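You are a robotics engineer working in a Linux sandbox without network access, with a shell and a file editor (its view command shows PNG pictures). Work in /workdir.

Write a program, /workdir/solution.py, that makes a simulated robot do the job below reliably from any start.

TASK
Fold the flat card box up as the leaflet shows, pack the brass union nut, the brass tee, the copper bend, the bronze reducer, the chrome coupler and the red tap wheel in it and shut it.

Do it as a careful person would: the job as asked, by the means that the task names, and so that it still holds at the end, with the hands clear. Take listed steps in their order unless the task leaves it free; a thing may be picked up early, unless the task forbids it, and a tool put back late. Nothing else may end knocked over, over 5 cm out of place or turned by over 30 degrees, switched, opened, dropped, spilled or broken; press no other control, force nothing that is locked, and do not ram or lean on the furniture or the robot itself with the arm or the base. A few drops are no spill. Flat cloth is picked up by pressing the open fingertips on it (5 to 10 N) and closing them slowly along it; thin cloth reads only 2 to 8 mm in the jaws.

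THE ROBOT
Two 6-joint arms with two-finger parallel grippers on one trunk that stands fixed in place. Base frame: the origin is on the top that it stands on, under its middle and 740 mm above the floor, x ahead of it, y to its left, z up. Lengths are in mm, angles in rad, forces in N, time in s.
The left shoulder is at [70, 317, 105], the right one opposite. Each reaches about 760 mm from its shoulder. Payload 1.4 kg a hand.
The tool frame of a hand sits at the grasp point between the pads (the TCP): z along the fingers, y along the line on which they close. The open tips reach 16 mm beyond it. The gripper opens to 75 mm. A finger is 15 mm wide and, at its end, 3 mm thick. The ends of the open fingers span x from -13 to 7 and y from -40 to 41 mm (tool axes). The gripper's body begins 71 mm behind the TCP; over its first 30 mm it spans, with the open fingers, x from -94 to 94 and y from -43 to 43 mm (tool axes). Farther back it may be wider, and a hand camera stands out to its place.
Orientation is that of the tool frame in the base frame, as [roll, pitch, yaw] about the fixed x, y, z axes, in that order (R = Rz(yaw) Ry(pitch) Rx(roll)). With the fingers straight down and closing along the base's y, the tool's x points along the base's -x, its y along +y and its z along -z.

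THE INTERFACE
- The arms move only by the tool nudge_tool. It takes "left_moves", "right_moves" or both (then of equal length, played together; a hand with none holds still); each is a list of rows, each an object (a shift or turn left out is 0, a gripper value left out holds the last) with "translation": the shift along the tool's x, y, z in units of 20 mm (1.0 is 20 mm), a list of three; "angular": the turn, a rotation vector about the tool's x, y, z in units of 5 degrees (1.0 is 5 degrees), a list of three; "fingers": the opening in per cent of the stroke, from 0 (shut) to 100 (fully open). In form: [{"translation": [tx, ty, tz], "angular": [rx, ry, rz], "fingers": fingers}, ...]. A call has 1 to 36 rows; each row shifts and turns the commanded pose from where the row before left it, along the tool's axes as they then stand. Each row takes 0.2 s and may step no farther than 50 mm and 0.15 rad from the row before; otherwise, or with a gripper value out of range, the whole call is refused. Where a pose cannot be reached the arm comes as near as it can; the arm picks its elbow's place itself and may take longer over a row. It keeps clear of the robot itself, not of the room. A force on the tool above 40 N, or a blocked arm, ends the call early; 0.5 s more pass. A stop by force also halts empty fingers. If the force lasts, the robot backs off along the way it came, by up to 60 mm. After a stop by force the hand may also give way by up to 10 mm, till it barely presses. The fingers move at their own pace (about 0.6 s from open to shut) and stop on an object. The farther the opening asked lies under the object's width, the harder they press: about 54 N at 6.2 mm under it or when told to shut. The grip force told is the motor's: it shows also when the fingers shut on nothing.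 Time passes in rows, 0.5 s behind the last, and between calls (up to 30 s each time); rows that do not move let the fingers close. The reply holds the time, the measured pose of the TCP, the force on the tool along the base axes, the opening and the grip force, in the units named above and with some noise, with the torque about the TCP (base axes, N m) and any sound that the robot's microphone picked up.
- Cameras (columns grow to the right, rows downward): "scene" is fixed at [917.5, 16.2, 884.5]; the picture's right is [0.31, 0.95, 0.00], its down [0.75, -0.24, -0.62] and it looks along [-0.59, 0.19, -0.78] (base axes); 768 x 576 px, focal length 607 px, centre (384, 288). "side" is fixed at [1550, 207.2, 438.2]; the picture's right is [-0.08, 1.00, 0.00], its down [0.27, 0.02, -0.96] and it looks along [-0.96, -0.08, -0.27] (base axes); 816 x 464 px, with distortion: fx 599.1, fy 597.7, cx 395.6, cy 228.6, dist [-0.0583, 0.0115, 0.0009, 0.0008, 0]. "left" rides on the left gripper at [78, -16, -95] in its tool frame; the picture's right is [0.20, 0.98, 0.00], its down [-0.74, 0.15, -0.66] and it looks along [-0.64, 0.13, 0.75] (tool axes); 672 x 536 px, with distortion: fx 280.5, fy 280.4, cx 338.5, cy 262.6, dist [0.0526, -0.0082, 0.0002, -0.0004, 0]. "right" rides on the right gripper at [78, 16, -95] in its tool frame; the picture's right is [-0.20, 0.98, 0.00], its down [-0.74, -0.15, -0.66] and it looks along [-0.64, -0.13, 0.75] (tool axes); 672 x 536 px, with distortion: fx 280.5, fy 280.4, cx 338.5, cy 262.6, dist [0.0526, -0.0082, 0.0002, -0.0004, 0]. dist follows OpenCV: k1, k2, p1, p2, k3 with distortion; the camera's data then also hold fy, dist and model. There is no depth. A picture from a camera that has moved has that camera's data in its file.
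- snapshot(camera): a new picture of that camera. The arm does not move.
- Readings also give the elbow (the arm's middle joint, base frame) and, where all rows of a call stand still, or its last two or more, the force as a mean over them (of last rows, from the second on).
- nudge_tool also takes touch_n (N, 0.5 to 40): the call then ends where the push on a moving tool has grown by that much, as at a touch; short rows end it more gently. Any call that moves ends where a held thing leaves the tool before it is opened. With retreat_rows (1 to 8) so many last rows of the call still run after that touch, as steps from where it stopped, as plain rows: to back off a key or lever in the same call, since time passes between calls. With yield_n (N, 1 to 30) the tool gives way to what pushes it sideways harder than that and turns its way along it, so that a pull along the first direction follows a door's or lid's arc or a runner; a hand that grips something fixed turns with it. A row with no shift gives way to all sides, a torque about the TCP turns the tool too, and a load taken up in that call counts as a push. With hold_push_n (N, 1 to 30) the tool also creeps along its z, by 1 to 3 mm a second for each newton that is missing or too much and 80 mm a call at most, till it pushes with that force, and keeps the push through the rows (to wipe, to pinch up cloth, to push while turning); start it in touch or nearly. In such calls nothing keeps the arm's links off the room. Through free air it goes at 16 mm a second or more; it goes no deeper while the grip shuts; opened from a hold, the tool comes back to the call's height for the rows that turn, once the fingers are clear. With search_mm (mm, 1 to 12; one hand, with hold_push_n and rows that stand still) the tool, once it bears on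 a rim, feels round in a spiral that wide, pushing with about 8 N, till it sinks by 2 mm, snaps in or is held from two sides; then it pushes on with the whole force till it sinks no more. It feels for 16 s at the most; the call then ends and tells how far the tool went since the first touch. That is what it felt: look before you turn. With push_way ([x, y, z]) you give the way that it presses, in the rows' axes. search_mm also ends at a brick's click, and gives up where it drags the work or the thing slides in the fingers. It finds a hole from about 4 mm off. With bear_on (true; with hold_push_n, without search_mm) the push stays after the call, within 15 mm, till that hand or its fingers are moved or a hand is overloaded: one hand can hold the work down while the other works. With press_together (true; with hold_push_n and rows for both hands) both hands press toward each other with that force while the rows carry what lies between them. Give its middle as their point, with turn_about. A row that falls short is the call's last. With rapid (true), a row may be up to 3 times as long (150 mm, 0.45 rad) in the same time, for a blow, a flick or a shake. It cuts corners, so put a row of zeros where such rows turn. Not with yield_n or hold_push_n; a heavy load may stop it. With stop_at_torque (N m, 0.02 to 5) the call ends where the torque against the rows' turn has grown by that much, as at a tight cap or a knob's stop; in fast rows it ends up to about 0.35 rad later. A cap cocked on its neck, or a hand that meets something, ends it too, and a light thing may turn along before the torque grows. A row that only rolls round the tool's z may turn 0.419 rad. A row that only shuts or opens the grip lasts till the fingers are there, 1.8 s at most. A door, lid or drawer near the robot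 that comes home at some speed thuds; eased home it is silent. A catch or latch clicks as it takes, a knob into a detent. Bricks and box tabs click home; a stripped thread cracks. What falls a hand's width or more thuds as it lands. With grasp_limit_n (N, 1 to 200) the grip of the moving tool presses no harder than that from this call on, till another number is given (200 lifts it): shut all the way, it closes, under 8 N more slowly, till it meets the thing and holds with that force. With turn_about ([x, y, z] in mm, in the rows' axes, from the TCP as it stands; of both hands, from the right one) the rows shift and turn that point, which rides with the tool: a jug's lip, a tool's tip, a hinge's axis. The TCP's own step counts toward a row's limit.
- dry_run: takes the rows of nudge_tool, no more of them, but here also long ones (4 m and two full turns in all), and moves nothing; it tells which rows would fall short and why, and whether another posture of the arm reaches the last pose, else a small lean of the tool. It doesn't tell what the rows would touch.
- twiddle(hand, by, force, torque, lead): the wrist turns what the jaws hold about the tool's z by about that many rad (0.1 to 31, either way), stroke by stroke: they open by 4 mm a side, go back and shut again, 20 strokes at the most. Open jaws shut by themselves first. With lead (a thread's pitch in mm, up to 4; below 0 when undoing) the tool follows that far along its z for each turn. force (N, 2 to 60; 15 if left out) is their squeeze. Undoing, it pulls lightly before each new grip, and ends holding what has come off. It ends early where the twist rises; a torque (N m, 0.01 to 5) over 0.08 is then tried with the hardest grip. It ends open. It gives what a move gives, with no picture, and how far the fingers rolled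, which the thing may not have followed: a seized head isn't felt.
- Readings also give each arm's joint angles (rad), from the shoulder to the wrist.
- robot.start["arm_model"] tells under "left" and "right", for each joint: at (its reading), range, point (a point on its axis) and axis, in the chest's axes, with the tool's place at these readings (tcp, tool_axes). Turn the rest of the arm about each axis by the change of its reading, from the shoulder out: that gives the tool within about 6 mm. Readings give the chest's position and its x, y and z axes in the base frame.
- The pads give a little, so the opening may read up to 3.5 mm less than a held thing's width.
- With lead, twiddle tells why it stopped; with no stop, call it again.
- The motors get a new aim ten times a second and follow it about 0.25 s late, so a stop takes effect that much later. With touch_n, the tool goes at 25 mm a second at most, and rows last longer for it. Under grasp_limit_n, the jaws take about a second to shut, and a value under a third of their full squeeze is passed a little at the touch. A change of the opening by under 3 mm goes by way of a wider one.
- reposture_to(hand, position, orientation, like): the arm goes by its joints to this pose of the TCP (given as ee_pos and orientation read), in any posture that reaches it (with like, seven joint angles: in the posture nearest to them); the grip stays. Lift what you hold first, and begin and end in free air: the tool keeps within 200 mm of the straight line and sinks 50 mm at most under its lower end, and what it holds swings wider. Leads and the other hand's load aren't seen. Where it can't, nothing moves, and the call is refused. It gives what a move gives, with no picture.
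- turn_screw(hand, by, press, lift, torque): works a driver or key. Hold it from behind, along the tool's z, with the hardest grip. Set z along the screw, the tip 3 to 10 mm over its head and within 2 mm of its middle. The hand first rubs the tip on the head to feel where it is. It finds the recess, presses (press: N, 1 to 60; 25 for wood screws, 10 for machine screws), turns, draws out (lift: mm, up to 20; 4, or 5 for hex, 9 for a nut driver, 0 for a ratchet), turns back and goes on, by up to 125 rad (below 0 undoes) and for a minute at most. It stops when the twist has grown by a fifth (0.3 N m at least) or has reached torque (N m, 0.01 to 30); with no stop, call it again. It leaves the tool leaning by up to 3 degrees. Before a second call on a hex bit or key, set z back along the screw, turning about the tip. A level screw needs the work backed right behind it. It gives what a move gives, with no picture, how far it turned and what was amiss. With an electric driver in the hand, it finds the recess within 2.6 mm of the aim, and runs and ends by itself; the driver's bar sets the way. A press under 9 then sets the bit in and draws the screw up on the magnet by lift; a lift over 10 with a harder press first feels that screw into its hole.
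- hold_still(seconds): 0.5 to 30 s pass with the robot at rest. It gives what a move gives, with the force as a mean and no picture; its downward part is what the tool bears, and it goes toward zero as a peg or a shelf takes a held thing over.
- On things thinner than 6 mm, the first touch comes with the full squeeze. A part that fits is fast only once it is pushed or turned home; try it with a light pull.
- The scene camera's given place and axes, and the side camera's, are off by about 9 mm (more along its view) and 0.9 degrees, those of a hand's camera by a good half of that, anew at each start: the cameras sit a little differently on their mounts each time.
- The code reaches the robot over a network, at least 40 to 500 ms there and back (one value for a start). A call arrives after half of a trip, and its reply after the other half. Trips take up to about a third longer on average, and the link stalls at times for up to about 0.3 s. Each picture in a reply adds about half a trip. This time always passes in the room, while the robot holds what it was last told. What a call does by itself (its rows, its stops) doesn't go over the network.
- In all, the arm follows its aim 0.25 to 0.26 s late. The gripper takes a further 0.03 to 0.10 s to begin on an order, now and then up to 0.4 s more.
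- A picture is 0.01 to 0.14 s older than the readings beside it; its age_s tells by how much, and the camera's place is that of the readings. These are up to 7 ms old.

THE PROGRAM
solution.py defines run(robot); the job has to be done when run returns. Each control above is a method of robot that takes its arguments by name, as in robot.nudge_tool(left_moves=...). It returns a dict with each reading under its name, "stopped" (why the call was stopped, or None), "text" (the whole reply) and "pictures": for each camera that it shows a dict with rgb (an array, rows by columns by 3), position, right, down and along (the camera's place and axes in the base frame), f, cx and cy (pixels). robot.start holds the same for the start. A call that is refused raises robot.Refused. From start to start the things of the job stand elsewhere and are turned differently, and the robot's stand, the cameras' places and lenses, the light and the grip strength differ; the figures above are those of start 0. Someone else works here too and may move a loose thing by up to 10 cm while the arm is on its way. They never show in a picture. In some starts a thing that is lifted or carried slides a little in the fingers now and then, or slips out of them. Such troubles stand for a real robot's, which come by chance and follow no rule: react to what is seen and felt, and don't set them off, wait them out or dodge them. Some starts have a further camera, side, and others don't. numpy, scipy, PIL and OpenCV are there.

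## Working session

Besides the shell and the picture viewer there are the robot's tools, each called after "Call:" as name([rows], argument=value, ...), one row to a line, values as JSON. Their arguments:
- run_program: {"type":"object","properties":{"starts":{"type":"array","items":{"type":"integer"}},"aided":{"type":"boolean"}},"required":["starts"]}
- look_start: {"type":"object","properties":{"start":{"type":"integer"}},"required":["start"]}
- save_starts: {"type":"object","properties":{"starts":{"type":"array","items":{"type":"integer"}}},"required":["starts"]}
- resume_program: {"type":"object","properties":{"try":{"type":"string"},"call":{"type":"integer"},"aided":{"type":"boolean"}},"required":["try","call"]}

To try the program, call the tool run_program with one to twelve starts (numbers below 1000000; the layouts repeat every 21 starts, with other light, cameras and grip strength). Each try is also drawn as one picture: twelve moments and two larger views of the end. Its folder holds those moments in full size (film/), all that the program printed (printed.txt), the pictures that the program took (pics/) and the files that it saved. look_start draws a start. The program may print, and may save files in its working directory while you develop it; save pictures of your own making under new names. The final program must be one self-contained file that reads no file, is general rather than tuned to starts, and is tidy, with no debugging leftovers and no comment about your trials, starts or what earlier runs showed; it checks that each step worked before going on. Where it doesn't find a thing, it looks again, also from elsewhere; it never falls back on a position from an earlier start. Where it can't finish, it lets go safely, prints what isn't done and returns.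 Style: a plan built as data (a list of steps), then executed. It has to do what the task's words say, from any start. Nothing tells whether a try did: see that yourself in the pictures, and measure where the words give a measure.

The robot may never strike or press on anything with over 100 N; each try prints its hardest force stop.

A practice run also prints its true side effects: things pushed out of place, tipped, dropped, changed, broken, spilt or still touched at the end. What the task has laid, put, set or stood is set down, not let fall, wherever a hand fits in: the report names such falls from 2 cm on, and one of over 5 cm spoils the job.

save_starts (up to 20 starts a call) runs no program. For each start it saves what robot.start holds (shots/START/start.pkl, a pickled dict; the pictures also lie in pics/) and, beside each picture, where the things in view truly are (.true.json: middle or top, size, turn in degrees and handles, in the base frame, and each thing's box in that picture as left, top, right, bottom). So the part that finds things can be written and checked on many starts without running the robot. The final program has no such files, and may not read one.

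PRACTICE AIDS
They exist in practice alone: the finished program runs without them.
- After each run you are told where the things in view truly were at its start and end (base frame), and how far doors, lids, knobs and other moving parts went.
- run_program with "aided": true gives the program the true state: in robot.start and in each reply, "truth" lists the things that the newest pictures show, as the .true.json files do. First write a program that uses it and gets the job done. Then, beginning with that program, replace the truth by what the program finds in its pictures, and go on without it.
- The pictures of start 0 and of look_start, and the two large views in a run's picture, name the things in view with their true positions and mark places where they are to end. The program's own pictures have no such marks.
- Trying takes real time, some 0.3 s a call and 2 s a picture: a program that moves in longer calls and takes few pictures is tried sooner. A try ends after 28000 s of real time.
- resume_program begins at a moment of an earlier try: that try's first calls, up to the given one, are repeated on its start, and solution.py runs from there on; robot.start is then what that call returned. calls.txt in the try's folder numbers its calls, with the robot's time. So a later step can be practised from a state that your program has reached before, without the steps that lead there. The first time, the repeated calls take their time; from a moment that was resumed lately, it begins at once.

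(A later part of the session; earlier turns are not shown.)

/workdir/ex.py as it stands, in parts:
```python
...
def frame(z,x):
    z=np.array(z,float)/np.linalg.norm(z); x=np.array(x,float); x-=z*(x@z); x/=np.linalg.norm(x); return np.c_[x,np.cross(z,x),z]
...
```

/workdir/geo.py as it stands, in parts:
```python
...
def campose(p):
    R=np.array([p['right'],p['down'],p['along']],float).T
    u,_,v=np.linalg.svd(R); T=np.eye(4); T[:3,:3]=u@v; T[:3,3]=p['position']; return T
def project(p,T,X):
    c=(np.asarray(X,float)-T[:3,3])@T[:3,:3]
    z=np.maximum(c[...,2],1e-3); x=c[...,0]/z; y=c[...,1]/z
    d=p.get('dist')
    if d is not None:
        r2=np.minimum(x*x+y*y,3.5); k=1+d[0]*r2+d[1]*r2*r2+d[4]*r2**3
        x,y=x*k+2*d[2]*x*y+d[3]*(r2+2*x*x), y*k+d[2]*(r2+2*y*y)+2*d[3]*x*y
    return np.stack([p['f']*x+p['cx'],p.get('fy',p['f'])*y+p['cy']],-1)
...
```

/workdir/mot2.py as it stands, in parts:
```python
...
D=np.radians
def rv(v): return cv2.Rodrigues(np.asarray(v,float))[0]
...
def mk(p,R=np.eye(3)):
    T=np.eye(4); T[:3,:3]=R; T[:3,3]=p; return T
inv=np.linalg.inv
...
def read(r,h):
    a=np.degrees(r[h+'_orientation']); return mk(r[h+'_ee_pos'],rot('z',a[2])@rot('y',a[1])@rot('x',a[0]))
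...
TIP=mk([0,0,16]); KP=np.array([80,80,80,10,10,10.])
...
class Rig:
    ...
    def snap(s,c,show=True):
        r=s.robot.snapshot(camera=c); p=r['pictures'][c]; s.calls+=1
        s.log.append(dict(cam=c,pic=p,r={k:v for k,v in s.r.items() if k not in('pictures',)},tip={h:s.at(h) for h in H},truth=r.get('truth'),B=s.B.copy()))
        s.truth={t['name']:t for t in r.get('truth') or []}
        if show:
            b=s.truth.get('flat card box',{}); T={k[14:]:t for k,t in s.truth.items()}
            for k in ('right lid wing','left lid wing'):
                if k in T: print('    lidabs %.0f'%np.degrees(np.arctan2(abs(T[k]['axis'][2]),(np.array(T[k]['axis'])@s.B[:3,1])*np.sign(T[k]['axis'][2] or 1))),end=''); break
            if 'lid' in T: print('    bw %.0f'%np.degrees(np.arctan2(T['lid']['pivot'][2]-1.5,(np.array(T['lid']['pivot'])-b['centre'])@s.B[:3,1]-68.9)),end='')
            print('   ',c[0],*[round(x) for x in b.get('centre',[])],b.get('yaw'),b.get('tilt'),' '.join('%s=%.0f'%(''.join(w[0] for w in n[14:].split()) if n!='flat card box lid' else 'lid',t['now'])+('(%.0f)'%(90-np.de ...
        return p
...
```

View /workdir/v/a.png

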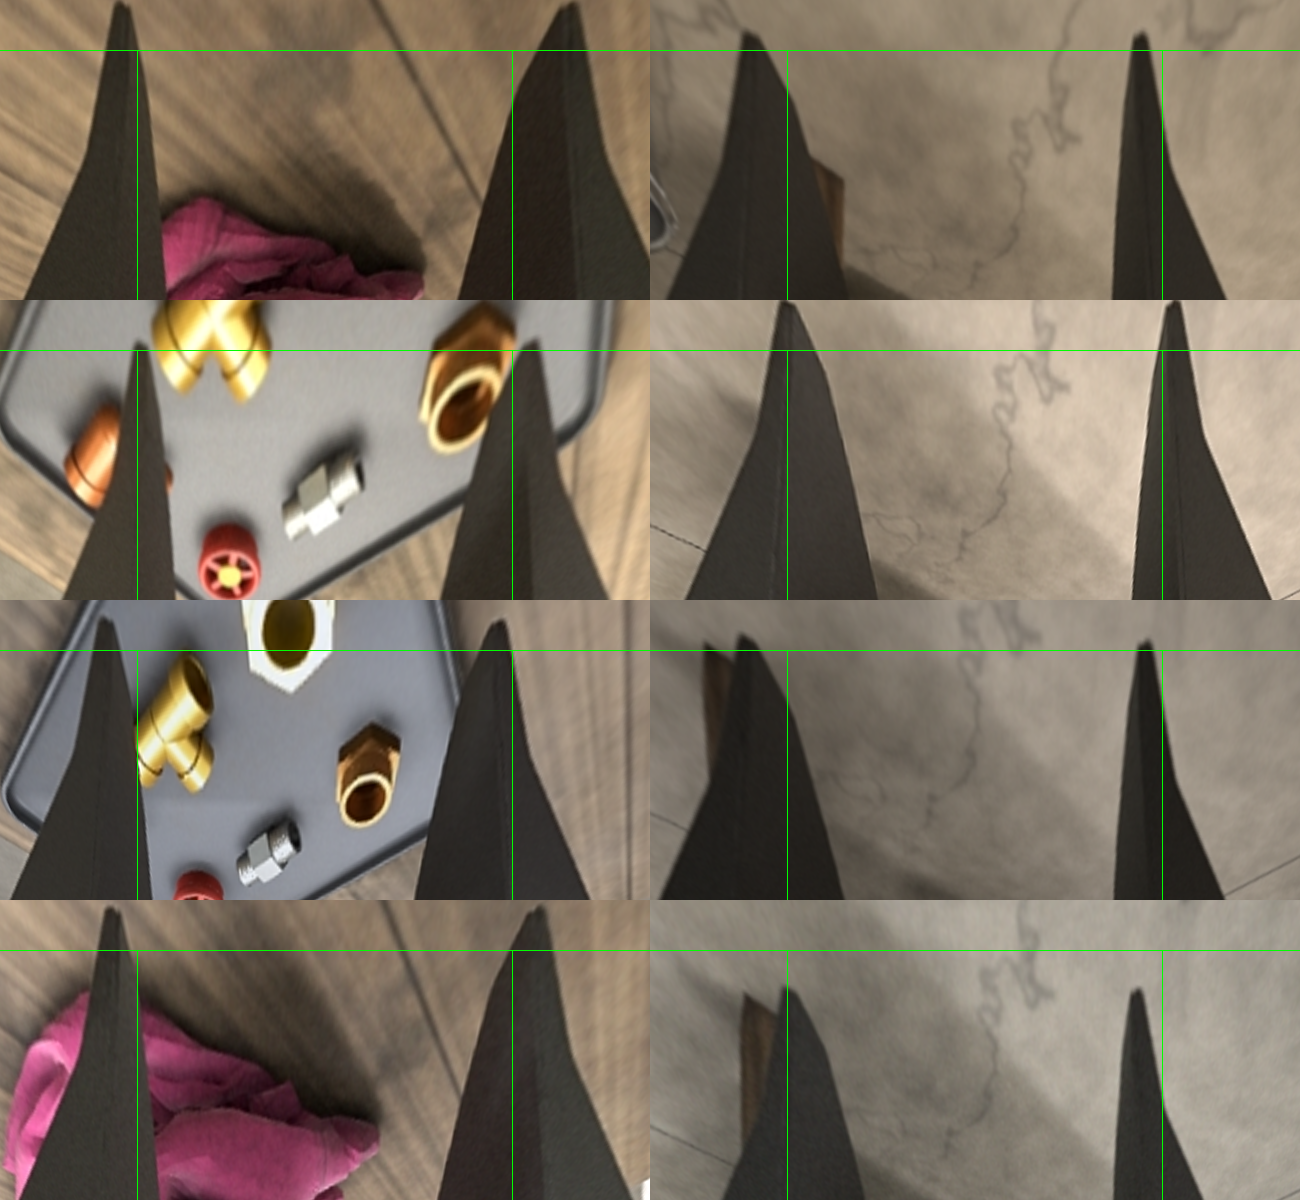

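```bash
cd /workdir; cat > s7.py <<'E'
from geo import *
from mot2 import *
from scipy.ndimage import map_coordinates
log=pickle.load(open('runs/003_start0/log.pkl','rb'))[:28]
HE={'left':([-7.29,-.82,4.89],[.61,.3,.05]),'right':([1.31,4.99,-2.55],[-.37,-.44,-.01])}
np.set_printoptions(precision=1)
for h in H:
    L=[l for l in log if l['cam']==h]; p=L[0]['pic']
    C=inv(TIP)@mk(HE[h][0],rv(D(HE[h][1])))@inv(read(L[0]['r'],h))@campose(p)
    im=np.percentile([l['pic']['rgb'][:,:,0] for l in L],85,axis=0); print(h,C[:3,3])
    def cross(P):
        uv=project(p,C,P); v=map_coordinates(im,[uv[:,1],uv[:,0]],order=1); g=np.abs(np.gradient(v)); k=g.argmax(); w=g[max(k-12,0):k+13]**2
        return (P[max(k-12,0):k+13]*w[:,None]).sum(0)/w.sum()
    t=np.arange(-200,200)[:,None]/20
    for s in (-1,1):
        print(' outer',s,[round(cross(np.array([4,s*(42-z*.2),z])+t*.45*np.array([0,1,0]))[1],1) for z in (-2,-5,-10,-15,-20,-25,-30,-35,-40)])
        print(' inner',s,[round(cross(np.array([4,s*(37.5+z*.2),z])+t*.3*np.array([0,1,0]))[1],1) for z in (-2,-5,-10,-15,-20)])
        print(' end',s,[round(cross(np.array([4,s*y,0])+t*.5*np.array([0,0,1]))[2],1) for y in (37,38,39,40,41)])
E
python3 s7.py | sed 's/np.float64//g'
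```

```text
left [  70.2  -16.4 -106.1]
 outer -1 [(-41.7), (-42.3), (-43.1), (-44.1), (-44.9), (-45.7), (-47.6), (-49.6), (-51.8)]
 inner -1 [(-37.7), (-36.8), (-36.0), (-34.7), (-34.3)]
 end -1 [(-3.5), (0.3), (1.4), (2.3), (1.2)]
 outer 1 [(43.2), (44.0), (44.9), (45.4), (46.6), (47.8), (49.7), (51.5), (54.3)]
 inner 1 [(37.3), (35.7), (33.1), (31.5), (33.3)]
 end 1 [(-2.2), (-1.0), (1.0), (1.8), (2.3)]
right [  80.1   21.2 -112.7]
 outer -1 [(-42.6), (-43.7), (-44.0), (-45.3), (-46.2), (-46.7), (-49.2), (-51.5), (-53.2)]
 inner -1 [(-36.7), (-35.1), (-32.6), (-36.6), (-30.6)]
 end -1 [(-1.0), (0.6), (1.7), (2.7), (3.1)]
 outer 1 [(41.1), (41.8), (42.6), (43.5), (44.4), (45.4), (47.2), (49.5), (51.7)]
 inner 1 [(37.0), (36.5), (35.9), (35.2), (34.7)]
 end 1 [(-0.5), (1.8), (2.3), (2.7), (-0.3)]
```

```bash
mkdir -p /workdir/src; cd /workdir/src; cat > a_core.py <<'E'
"""Fold a flat mailer box, pack six fittings in it and shut it.

Lengths are in mm, forces in N and angles in degrees, except for joint angles.
The pose of a hand is that of the point between the very ends of its fingers.
The box frame lies under the middle of the box's floor: x to its right, y to its lid, z up.
The table frame lies on the table's edge: x along it, y inward.
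"""
import math
import re
from collections import namedtuple

import cv2
import numpy as np
from numpy.linalg import inv, norm
from scipy.ndimage import map_coordinates
from scipy.optimize import least_squares

HANDS = ("left", "right")


class Failed(Exception):
    """A step did not work."""


# ---------------------------------------------------------------- geometry

def sin(degrees):
    return np.sin(np.radians(degrees))


def cos(degrees):
    return np.cos(np.radians(degrees))


def unit(v):
    v = np.asarray(v, float)
    return v / np.maximum(norm(v, axis=-1, keepdims=True), 1e-9)


def compass(way):
    return np.array([cos(way), sin(way), 0.0])


def bearing(v):
    return math.degrees(math.atan2(v[1], v[0]))


def wrap(angle, period=360):
    return (angle + period / 2) % period - period / 2


def rotation(vector):
    return cv2.Rodrigues(np.asarray(vector, float))[0]


def rotation_vector(R):
    w = np.array([R[2, 1] - R[1, 2], R[0, 2] - R[2, 0], R[1, 0] - R[0, 1]]) / 2
    c = (np.trace(R) - 1) / 2
    if norm(w) < 1e-6:
        return w if c > 0 else cv2.Rodrigues(np.ascontiguousarray(R))[0].ravel()
    return unit(w) * math.atan2(norm(w), c)


def turn(axis, degrees):
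    return rotation(np.eye(3)["xyz".index(axis)] * math.radians(degrees))


def pose(position=(0, 0, 0), R=np.eye(3)):
    T = np.eye(4)
    T[:3, :3], T[:3, 3] = R, position
    return T


def shift(x=0, y=0, z=0):
    return pose([x, y, z])


def planar(x, y, yaw):
    return pose([x, y, 0], turn("z", yaw))


def yaw_of(T):
    return bearing(T[:3, 0])


def about(point, R):
    return pose(np.asarray(point) - R @ point, R)


def small_motion(x):
    """The pose for a shift in mm and a rotation vector in degrees."""
    return pose(x[:3], rotation(np.radians(x[3:])))


def apply(T, points):
    return np.asarray(points, float) @ T[:3, :3].T + T[:3, 3]


def blend(A, B, t):
    R = rotation(rotation_vector(B[:3, :3] @ A[:3, :3].T) * t) @ A[:3, :3]
    return pose(A[:3, 3] * (1 - t) + B[:3, 3] * t, R)


def strides(A, B, step, angle):
    """How many strides of that length and that angle (rad) lie between two poses."""
    return max(norm(A[:3, 3] - B[:3, 3]) / step, norm(rotation_vector(A[:3, :3].T @ B[:3, :3])) / angle)


def upright(heading, pitch=0):
    """Fingers down, the camera looking along heading, the tips ahead of the wrist by pitch."""
    return turn("z", heading) @ turn("y", -pitch) @ np.diag([-1.0, 1, -1])


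def leaning(heading, way, amount):
    """As upright, but with the fingers pointing toward the compass direction way by amount."""
    return rotation(math.radians(amount) * compass(way - 90)) @ upright(heading)


def pointing(z, x):
    """The fingers point along z, and the camera's side faces x as nearly as it can."""
    z = unit(z)
    x = unit(x - z * np.dot(x, z))
    return np.c_[x, np.cross(z, x), z]


# ---------------------------------------------------------------- the arms

TIP = shift(z=16)
JOINTS = [0, 1, 3, 4, 5, 6]
STIFFNESS = np.array([80, 80, 80, 10, 10, 10.0])                # N m per rad
STICTION = np.radians([0.36, 0.8, 0.8, 0.5, 0.4, 0.45])         # how far a joint trails its aim
LINK_MASS = np.array([1.4, 1.0, 0.45, 0.4, 0.7])
FINGER_BALLS = np.array([(-2, 2, -3, 7), (-5, 3, -13, 11), (-11, 5, -26, 16), (-20, 7, -44, 25), (-30, 9, -64, 34.0)])
HAND_BALLS = np.array([(x, y, -95, 36.0) for x in (-20, -70) for y in (-20, 20)] + [(-44, 0, -140, 36), (-44, 0, -185, 36)])

# An arm's errors: joint offsets, sag per N m of weight, its foot's shift and tilt, its camera's shift and turn.
ERROR_MEAN = np.r_[np.zeros(6), 0, 0.08, 0.3, 0.45, 0.8, 0.4, np.zeros(11)]
ERROR_SPREAD = np.r_[[2.5] * 6, 0.01, 0.08, 0.2, 0.3, 0.5, 0.5, 8, 8, 4, 0.4, 0.4, [4.5] * 3, [0.5] * 3]


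def reading(reply, hand):
    roll, pitch, yaw = np.degrees(reply[hand + "_orientation"])
    return pose(reply[hand + "_ee_pos"], turn("z", yaw) @ turn("y", pitch) @ turn("x", roll))


def camera_pose(picture):
    u, _, v = np.linalg.svd(np.array([picture["right"], picture["down"], picture["along"]], float).T)
    return pose(picture["position"], u @ v)


class Arm:
    """Kinematics of one arm, its measured errors, and what its soft joints were last told."""

    def __init__(self, name, start):
        model, chest = start["arm_model"][name], np.array(start["chest position"])
        self.name = name
        self.zero = np.array(model["at"])[JOINTS]
        self.axes = unit(np.array(model["axis"])[JOINTS])
        self.points = np.array(model["point"])[JOINTS] + chest
        self.limits = np.array(model["range"])[JOINTS]
        u, _, v = np.linalg.svd(np.array(model["tool_axes"]).T)
        self.tool = pose(np.array(model["tcp"]) + chest, u @ v)
        self.mount = inv(reading(start, name) @ TIP) @ camera_pose(start["pictures"][name])
        self.foot = self.points[0] * [1, 1, 0]
        self.errors = ERROR_MEAN.copy()
        self.told = self.tool.copy()
        self.goal, self.push, self.drag = self.zero.copy(), np.zeros(3), np.zeros(6)

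    def chain(self, q):
        """The TCP as the motors reckon it, and the joints' axes and places."""
        T, axes, points = np.eye(4), np.empty((6, 3)), np.empty((6, 3))
        for i, angle in enumerate(q - self.zero):
            axes[i], points[i] = T[:3, :3] @ self.axes[i], apply(T, self.points[i])
            T = T @ about(self.points[i], rotation(self.axes[i] * angle))
        return T @ self.tool, axes, points

    def weight_torque(self, q):
        T, axes, p = self.chain(q)
        centres = np.vstack([(p[1:4] + p[2:5]) / 2, p[5], apply(T, [-40, 0, -90])])
        borne = LINK_MASS * (np.arange(1, 6) >= np.arange(6)[:, None])
        lever = ((centres - p[:, None]) * borne[..., None]).sum(1)
        return 9.81e-3 * (lever[:, 0] * axes[:, 1] - lever[:, 1] * axes[:, 0])

    def true_chain(self, q, errors=None):
        e = self.errors if errors is None else errors
        T, axes, points = self.chain(q + np.radians(e[:6] + e[6:12] * self.weight_torque(q)))
        return small_motion(np.r_[e[12:17], 0]) @ T @ TIP, axes, points + e[12:15]

    def tip(self, q, errors=None):
        return self.true_chain(q, errors)[0]

    def true_mount(self, errors=None):
        return self.mount @ small_motion((self.errors if errors is None else errors)[17:])

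    def balls(self, q, width):
        """Balls (x, y, z, radius) that cover the arm and its hand; the last one is the camera."""
        T, _, p = self.true_chain(q)
        finger = FINGER_BALLS + [0, width / 2, 0, 0]
        hand = np.vstack([finger, finger * [1, -1, 1, 1], HAND_BALLS, [*self.mount[:3, 3] - [0, 0, 8], 24]])
        hand[:, :3] = apply(T, hand[:, :3])
        links = np.vstack([np.linspace(p[i], p[i + 1], n) for i, n in ((0, 2), (1, 7), (2, 7), (3, 3))])
        return np.vstack([np.c_[links, np.full(len(links), 38)], hand])

    def ideal_joints(self, T):
        wrist = apply(T, [-44, 0, -182.2]) - self.points[0]
        azimuth = math.atan2(wrist[1], wrist[0])
        R = rotation([0, 0, -azimuth]) @ T[:3, :3]
        pitch, side = math.atan2(R[0, 2], R[2, 2]) % (2 * np.pi), math.asin(np.clip(R[1, 2], -1, 1))
        x = math.hypot(wrist[0], wrist[1]) - 20 - 74 * math.sin(pitch)
        z = wrist[2] - 40.9 - 74 * math.cos(pitch)
        upper, lower = 264, 252.3
        bend = math.acos(np.clip((x * x + z * z - upper ** 2 - lower ** 2) / (2 * upper * lower), -1, 1))
        shoulder = math.atan2(x, z) - math.atan2(lower * math.sin(bend), upper + lower * math.cos(bend))
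        elbow = bend + 0.2402
        R = rotation([side, 0, 0]) @ rotation([0, -pitch, 0]) @ R
        k = 1 if self.name == "right" else -1
        return np.array([k * azimuth, shoulder, elbow, pitch - shoulder - elbow,
                         np.pi / 2 - k * side, k * math.atan2(R[1, 0], R[0, 0])])

    def solve(self, T):
        """Joints for a pose, and by how much they miss it; the hand tilts outward where it must."""
        low, high = self.limits[:, 0] + 0.03, self.limits[:, 1] - 0.03
        across = compass(bearing(T[:3, 3] - self.foot) - 90)
        for tilt in np.arange(0, 45, 0.5):
            aim = pose(T[:3, 3], rotation(across * math.radians(tilt)) @ T[:3, :3])
            q = self.ideal_joints(aim)
            if q[3] > high[3] + 0.15 or q[2] < 0.3:
                continue
            for _ in range(4):
                q = self.ideal_joints(aim @ inv(self.tip(q)) @ self.chain(q)[0] @ TIP)
            if q[3] <= high[3] - 0.02 and q[2] > 0.55:
                break
        q = np.clip(q, low, high)
        return q, strides(self.tip(q), T, 1, math.radians(1))

    def row(self, q, push):
        """The row that brings the joints to q while the fingertips push with that force."""
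        T, axes, points = self.true_chain(q)
        self.drag = np.clip(self.drag + (q - self.goal) / math.radians(0.15), -1, 1)
        self.goal, self.push = q, push
        torque = np.cross(axes, T[:3, 3] - points) @ push / 1000
        move = inv(self.told) @ self.chain(q + self.drag * STICTION + torque / STIFFNESS)[0]
        move = blend(np.eye(4), move, 1 / max(1, strides(np.eye(4), move, 49, 0.148)))
        self.told = self.told @ move
        return {"translation": (move[:3, 3] / 20).tolist(),
                "angular": (np.degrees(rotation_vector(move[:3, :3])) / 5).tolist()}


E
cat > b_box.py <<'E'
# ---------------------------------------------------------------- the box

CARD = 3.0
Panel = namedtuple("Panel", "parent hinge axis outline")


def mirrored(outline):
    return [(-x, y) for x, y in outline[::-1]]


def whole(right_half):
    return right_half + mirrored(right_half)


def pair(name, parent, hinge, axis, outline):
    """A panel on the right and its mirror image on the left."""
    return {"right " + name: Panel(parent.replace("*", "right"), hinge, axis, outline),
            "left " + name: Panel(parent.replace("*", "left"), (-hinge[0], hinge[1]),
                                  (axis[0], -axis[1]), mirrored(outline))}


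PANELS = {
    "floor": Panel(None, None, None, whole([(96.5, -69.2), (96.5, 68.9)])),
    **pair("side", "floor", (96.5, 0), (0, -1), [(96.5, -66.5), (141.6, -66.5), (141.6, 66.5), (96.5, 66.5)]),
    **pair("front ear", "* side", (0, -65.8), (-1, 0),
           [(99.8, -65.8), (99.8, -123.4), (129.5, -123.4), (139.4, -104), (139.4, -65.8)]),
    **pair("back ear", "* side", (0, 65.8), (1, 0),
           [(100, 65.8), (139.9, 65.8), (139.9, 100), (130, 118.8), (100, 118.8)]),
    "front wall": Panel("floor", (0, -69.2), (-1, 0), whole([(97.5, -114.3), (97.5, -69.2)])),
    "wall top": Panel("front wall", (0, -114.3), (-1, 0), whole([(96.5, -121), (96.5, -114.3)])),
    "inner wall": Panel("wall top", (0, -121), (-1, 0), whole(
        [(36, -162.4), (36, -165.4), (70, -165.4), (70, -162.4), (90.5, -162.4), (93.5, -121)])),
    "back wall": Panel("floor", (0, 68.9), (1, 0), whole([(96.7, 68.9), (96.7, 113.9)])),
    "lid": Panel("back wall", (0, 113.9), (1, 0), whole([(91.8, 113.9), (91.8, 241.9)])),
    **pair("wing", "lid", (91.8, 0), (0, -1),
           [(91.8, 119), (98, 121), (109, 130), (122, 146), (129.5, 161), (129.5, 221), (93.5, 236), (91.8, 236)]),
    "flap": Panel("lid", (0, 241.9), (1, 0), whole([(87, 241.9), (77.5, 280)])),
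}
SLOT = [(34.7, -63.9), (34.7, -59.5), (71.5, -59.5), (71.5, -63.9)]


def panel_poses(angles):
    """Where each panel lies in the box frame when the creases are folded by these angles."""
    poses = {}
    for name, panel in PANELS.items():
        poses[name] = np.eye(4)
        if panel.parent:
            R = rotation(math.radians(angles.get(name, 0)) * np.array([*panel.axis, 0.0]))
            poses[name] = poses[panel.parent] @ about([*panel.hinge, CARD / 2], R)
    return poses


def carried_by(name):
    """A panel and all that hang on it."""
    return [name] + [n for child, p in PANELS.items() if p.parent == name for n in carried_by(child)]


def within(outline, points):
    a = np.array(outline, float)
    b = np.roll(a, -1, 0)
    x, y = points[:, :1], points[:, 1:2]
    spans = (a[:, 1] > y) != (b[:, 1] > y)
    slope = (b[:, 0] - a[:, 0]) / np.where(b[:, 1] == a[:, 1], 1, b[:, 1] - a[:, 1])
    return (spans & (x < a[:, 0] + (y - a[:, 1]) * slope)).sum(1) % 2 == 1


def rim_of(name, spacing=5):
    """Points along a panel's rim, the ways out of it, and the crease that each lies on, if any."""
    points, outward = [], []
    for outline in [PANELS[name].outline] + ([SLOT, mirrored(SLOT)] if name == "floor" else []):
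        for a, b in zip(np.array(outline), np.roll(outline, -1, 0)):
            n = int(norm(b - a) / spacing + 0.3)
            points += [[*(a + (b - a) * (i + 0.5) / n), CARD / 2] for i in range(n)]
            outward += [np.cross(unit([*(b - a), 0]), [0, 0, 1])] * n
    points, outward = np.array(points), np.array(outward)
    crease = np.full(len(points), "", object)
    for other, panel in PANELS.items():
        if name == panel.parent or other == PANELS[name].parent:
            crease[within(panel.outline, points + outward)] = other if name == panel.parent else name
    return points, outward, crease


RIMS = {name: rim_of(name) for name in PANELS}
Edges = namedtuple("Edges", "points outward flat")


def visible_edges(view, frame, angles, panels=PANELS):
    """The edges of those panels that the view shows, in the box frame."""
    poses, eye = panel_poses(angles), apply(inv(frame), view.pose[:3, 3])
    found = []
    for name in panels:
        points, outward, crease = RIMS[name]
        keep = np.array([not c or abs(angles.get(c, 0)) > 35 for c in crease])
        height = apply(inv(poses[name]), eye)[2] - CARD / 2
        face = apply(poses[name], points[keep] + [0, 0, math.copysign(CARD / 2, height)])
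        seen = np.ones(len(face), bool)
        for other, T in poses.items():
            if other != name:
                a, b = apply(inv(T), eye) - [0, 0, CARD / 2], apply(inv(T), face) - [0, 0, CARD / 2]
                t = a[2] / (a[2] - b[:, 2] + 1e-9)
                seen &= ~((t > 0) & (a[2] * b[:, 2] < -0.5 * abs(a[2])) & within(PANELS[other].outline, a + (b - a) * t[:, None]))
        flat = (crease[keep] == "") & (poses[name][2, 2] > 0.95)
        found.append(Edges(face[seen], outward[keep][seen] @ poses[name][:3, :3].T, flat[seen]))
        found[-1] += (np.cross(poses[name][:3, 2], found[-1].outward),)
    points, outward, flat, along = (np.concatenate(x) for x in zip(*found))
    keep = view.shows(apply(frame, points))
    return points[keep], outward[keep], along[keep], flat[keep]


E
echo done
```

```text
done
```

```bash
cd /workdir; ls; wc -l src/* *.py
```

```text
__pycache__
boxm.py
col.py
ex.py
ex_good.py
fit0.py
fit1.py
geo.py
mont.py
mot.py
mot2.py
off.py
pics
runs
s1.py
s2.py
s3.py
s4.py
s5.py
s6.py
s7.py
shots
solution.py
src
start0
t.py
v
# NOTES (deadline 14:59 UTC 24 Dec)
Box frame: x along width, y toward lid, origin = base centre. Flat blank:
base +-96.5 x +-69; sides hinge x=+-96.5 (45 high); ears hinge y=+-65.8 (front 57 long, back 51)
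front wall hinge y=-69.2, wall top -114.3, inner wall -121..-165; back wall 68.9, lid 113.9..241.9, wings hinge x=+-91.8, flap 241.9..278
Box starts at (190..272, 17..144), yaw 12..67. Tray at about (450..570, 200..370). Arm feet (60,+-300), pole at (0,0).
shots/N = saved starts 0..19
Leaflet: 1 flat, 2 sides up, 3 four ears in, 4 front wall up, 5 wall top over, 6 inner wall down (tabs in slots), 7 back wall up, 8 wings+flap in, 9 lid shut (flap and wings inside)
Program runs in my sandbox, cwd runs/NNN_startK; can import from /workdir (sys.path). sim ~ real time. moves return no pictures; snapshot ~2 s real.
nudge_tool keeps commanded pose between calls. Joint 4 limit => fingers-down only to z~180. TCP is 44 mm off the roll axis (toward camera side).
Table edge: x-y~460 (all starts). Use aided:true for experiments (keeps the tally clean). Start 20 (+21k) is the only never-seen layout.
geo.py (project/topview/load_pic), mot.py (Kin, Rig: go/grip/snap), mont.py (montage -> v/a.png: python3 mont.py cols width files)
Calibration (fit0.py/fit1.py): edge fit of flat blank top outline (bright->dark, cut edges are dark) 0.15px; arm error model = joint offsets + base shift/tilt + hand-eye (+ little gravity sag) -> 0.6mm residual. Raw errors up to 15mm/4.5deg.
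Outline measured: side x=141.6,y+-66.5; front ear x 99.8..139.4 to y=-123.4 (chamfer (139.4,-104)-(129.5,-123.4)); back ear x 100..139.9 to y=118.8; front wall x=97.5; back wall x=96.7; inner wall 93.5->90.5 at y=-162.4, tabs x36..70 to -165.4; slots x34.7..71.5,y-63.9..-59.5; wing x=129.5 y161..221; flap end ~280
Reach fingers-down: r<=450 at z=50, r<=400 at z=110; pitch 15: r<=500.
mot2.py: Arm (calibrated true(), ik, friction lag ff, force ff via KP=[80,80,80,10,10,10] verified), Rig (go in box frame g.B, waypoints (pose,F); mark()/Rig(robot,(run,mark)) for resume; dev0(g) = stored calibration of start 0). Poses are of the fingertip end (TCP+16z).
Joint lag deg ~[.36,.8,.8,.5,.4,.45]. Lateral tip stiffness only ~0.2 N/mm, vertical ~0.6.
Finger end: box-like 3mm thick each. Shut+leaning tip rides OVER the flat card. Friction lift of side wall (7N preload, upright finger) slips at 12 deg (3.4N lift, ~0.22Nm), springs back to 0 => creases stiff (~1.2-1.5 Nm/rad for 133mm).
Table edge (start 0, measured): (x-y)/1.414=301.3. Table frame: u=(x+y)/1.414-254.6, v=301.3-(x-y)/1.414: left base (0,471), right base (-424,47), pole (-255,301), tray ~(325,150)
  248 src/a_core.py
  109 src/b_box.py
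   35 boxm.py
   67 col.py
  259 ex.py
  259 ex_good.py
   64 fit0.py
   28 fit1.py
   27 geo.py
   12 mont.py
   87 mot.py
  169 mot2.py
    6 off.py
   25 s1.py
   19 s2.py
   12 s3.py
    9 s4.py
    9 s5.py
   23 s6.py
   18 s7.py
    6 solution.py
    5 t.py
 1496 total
```

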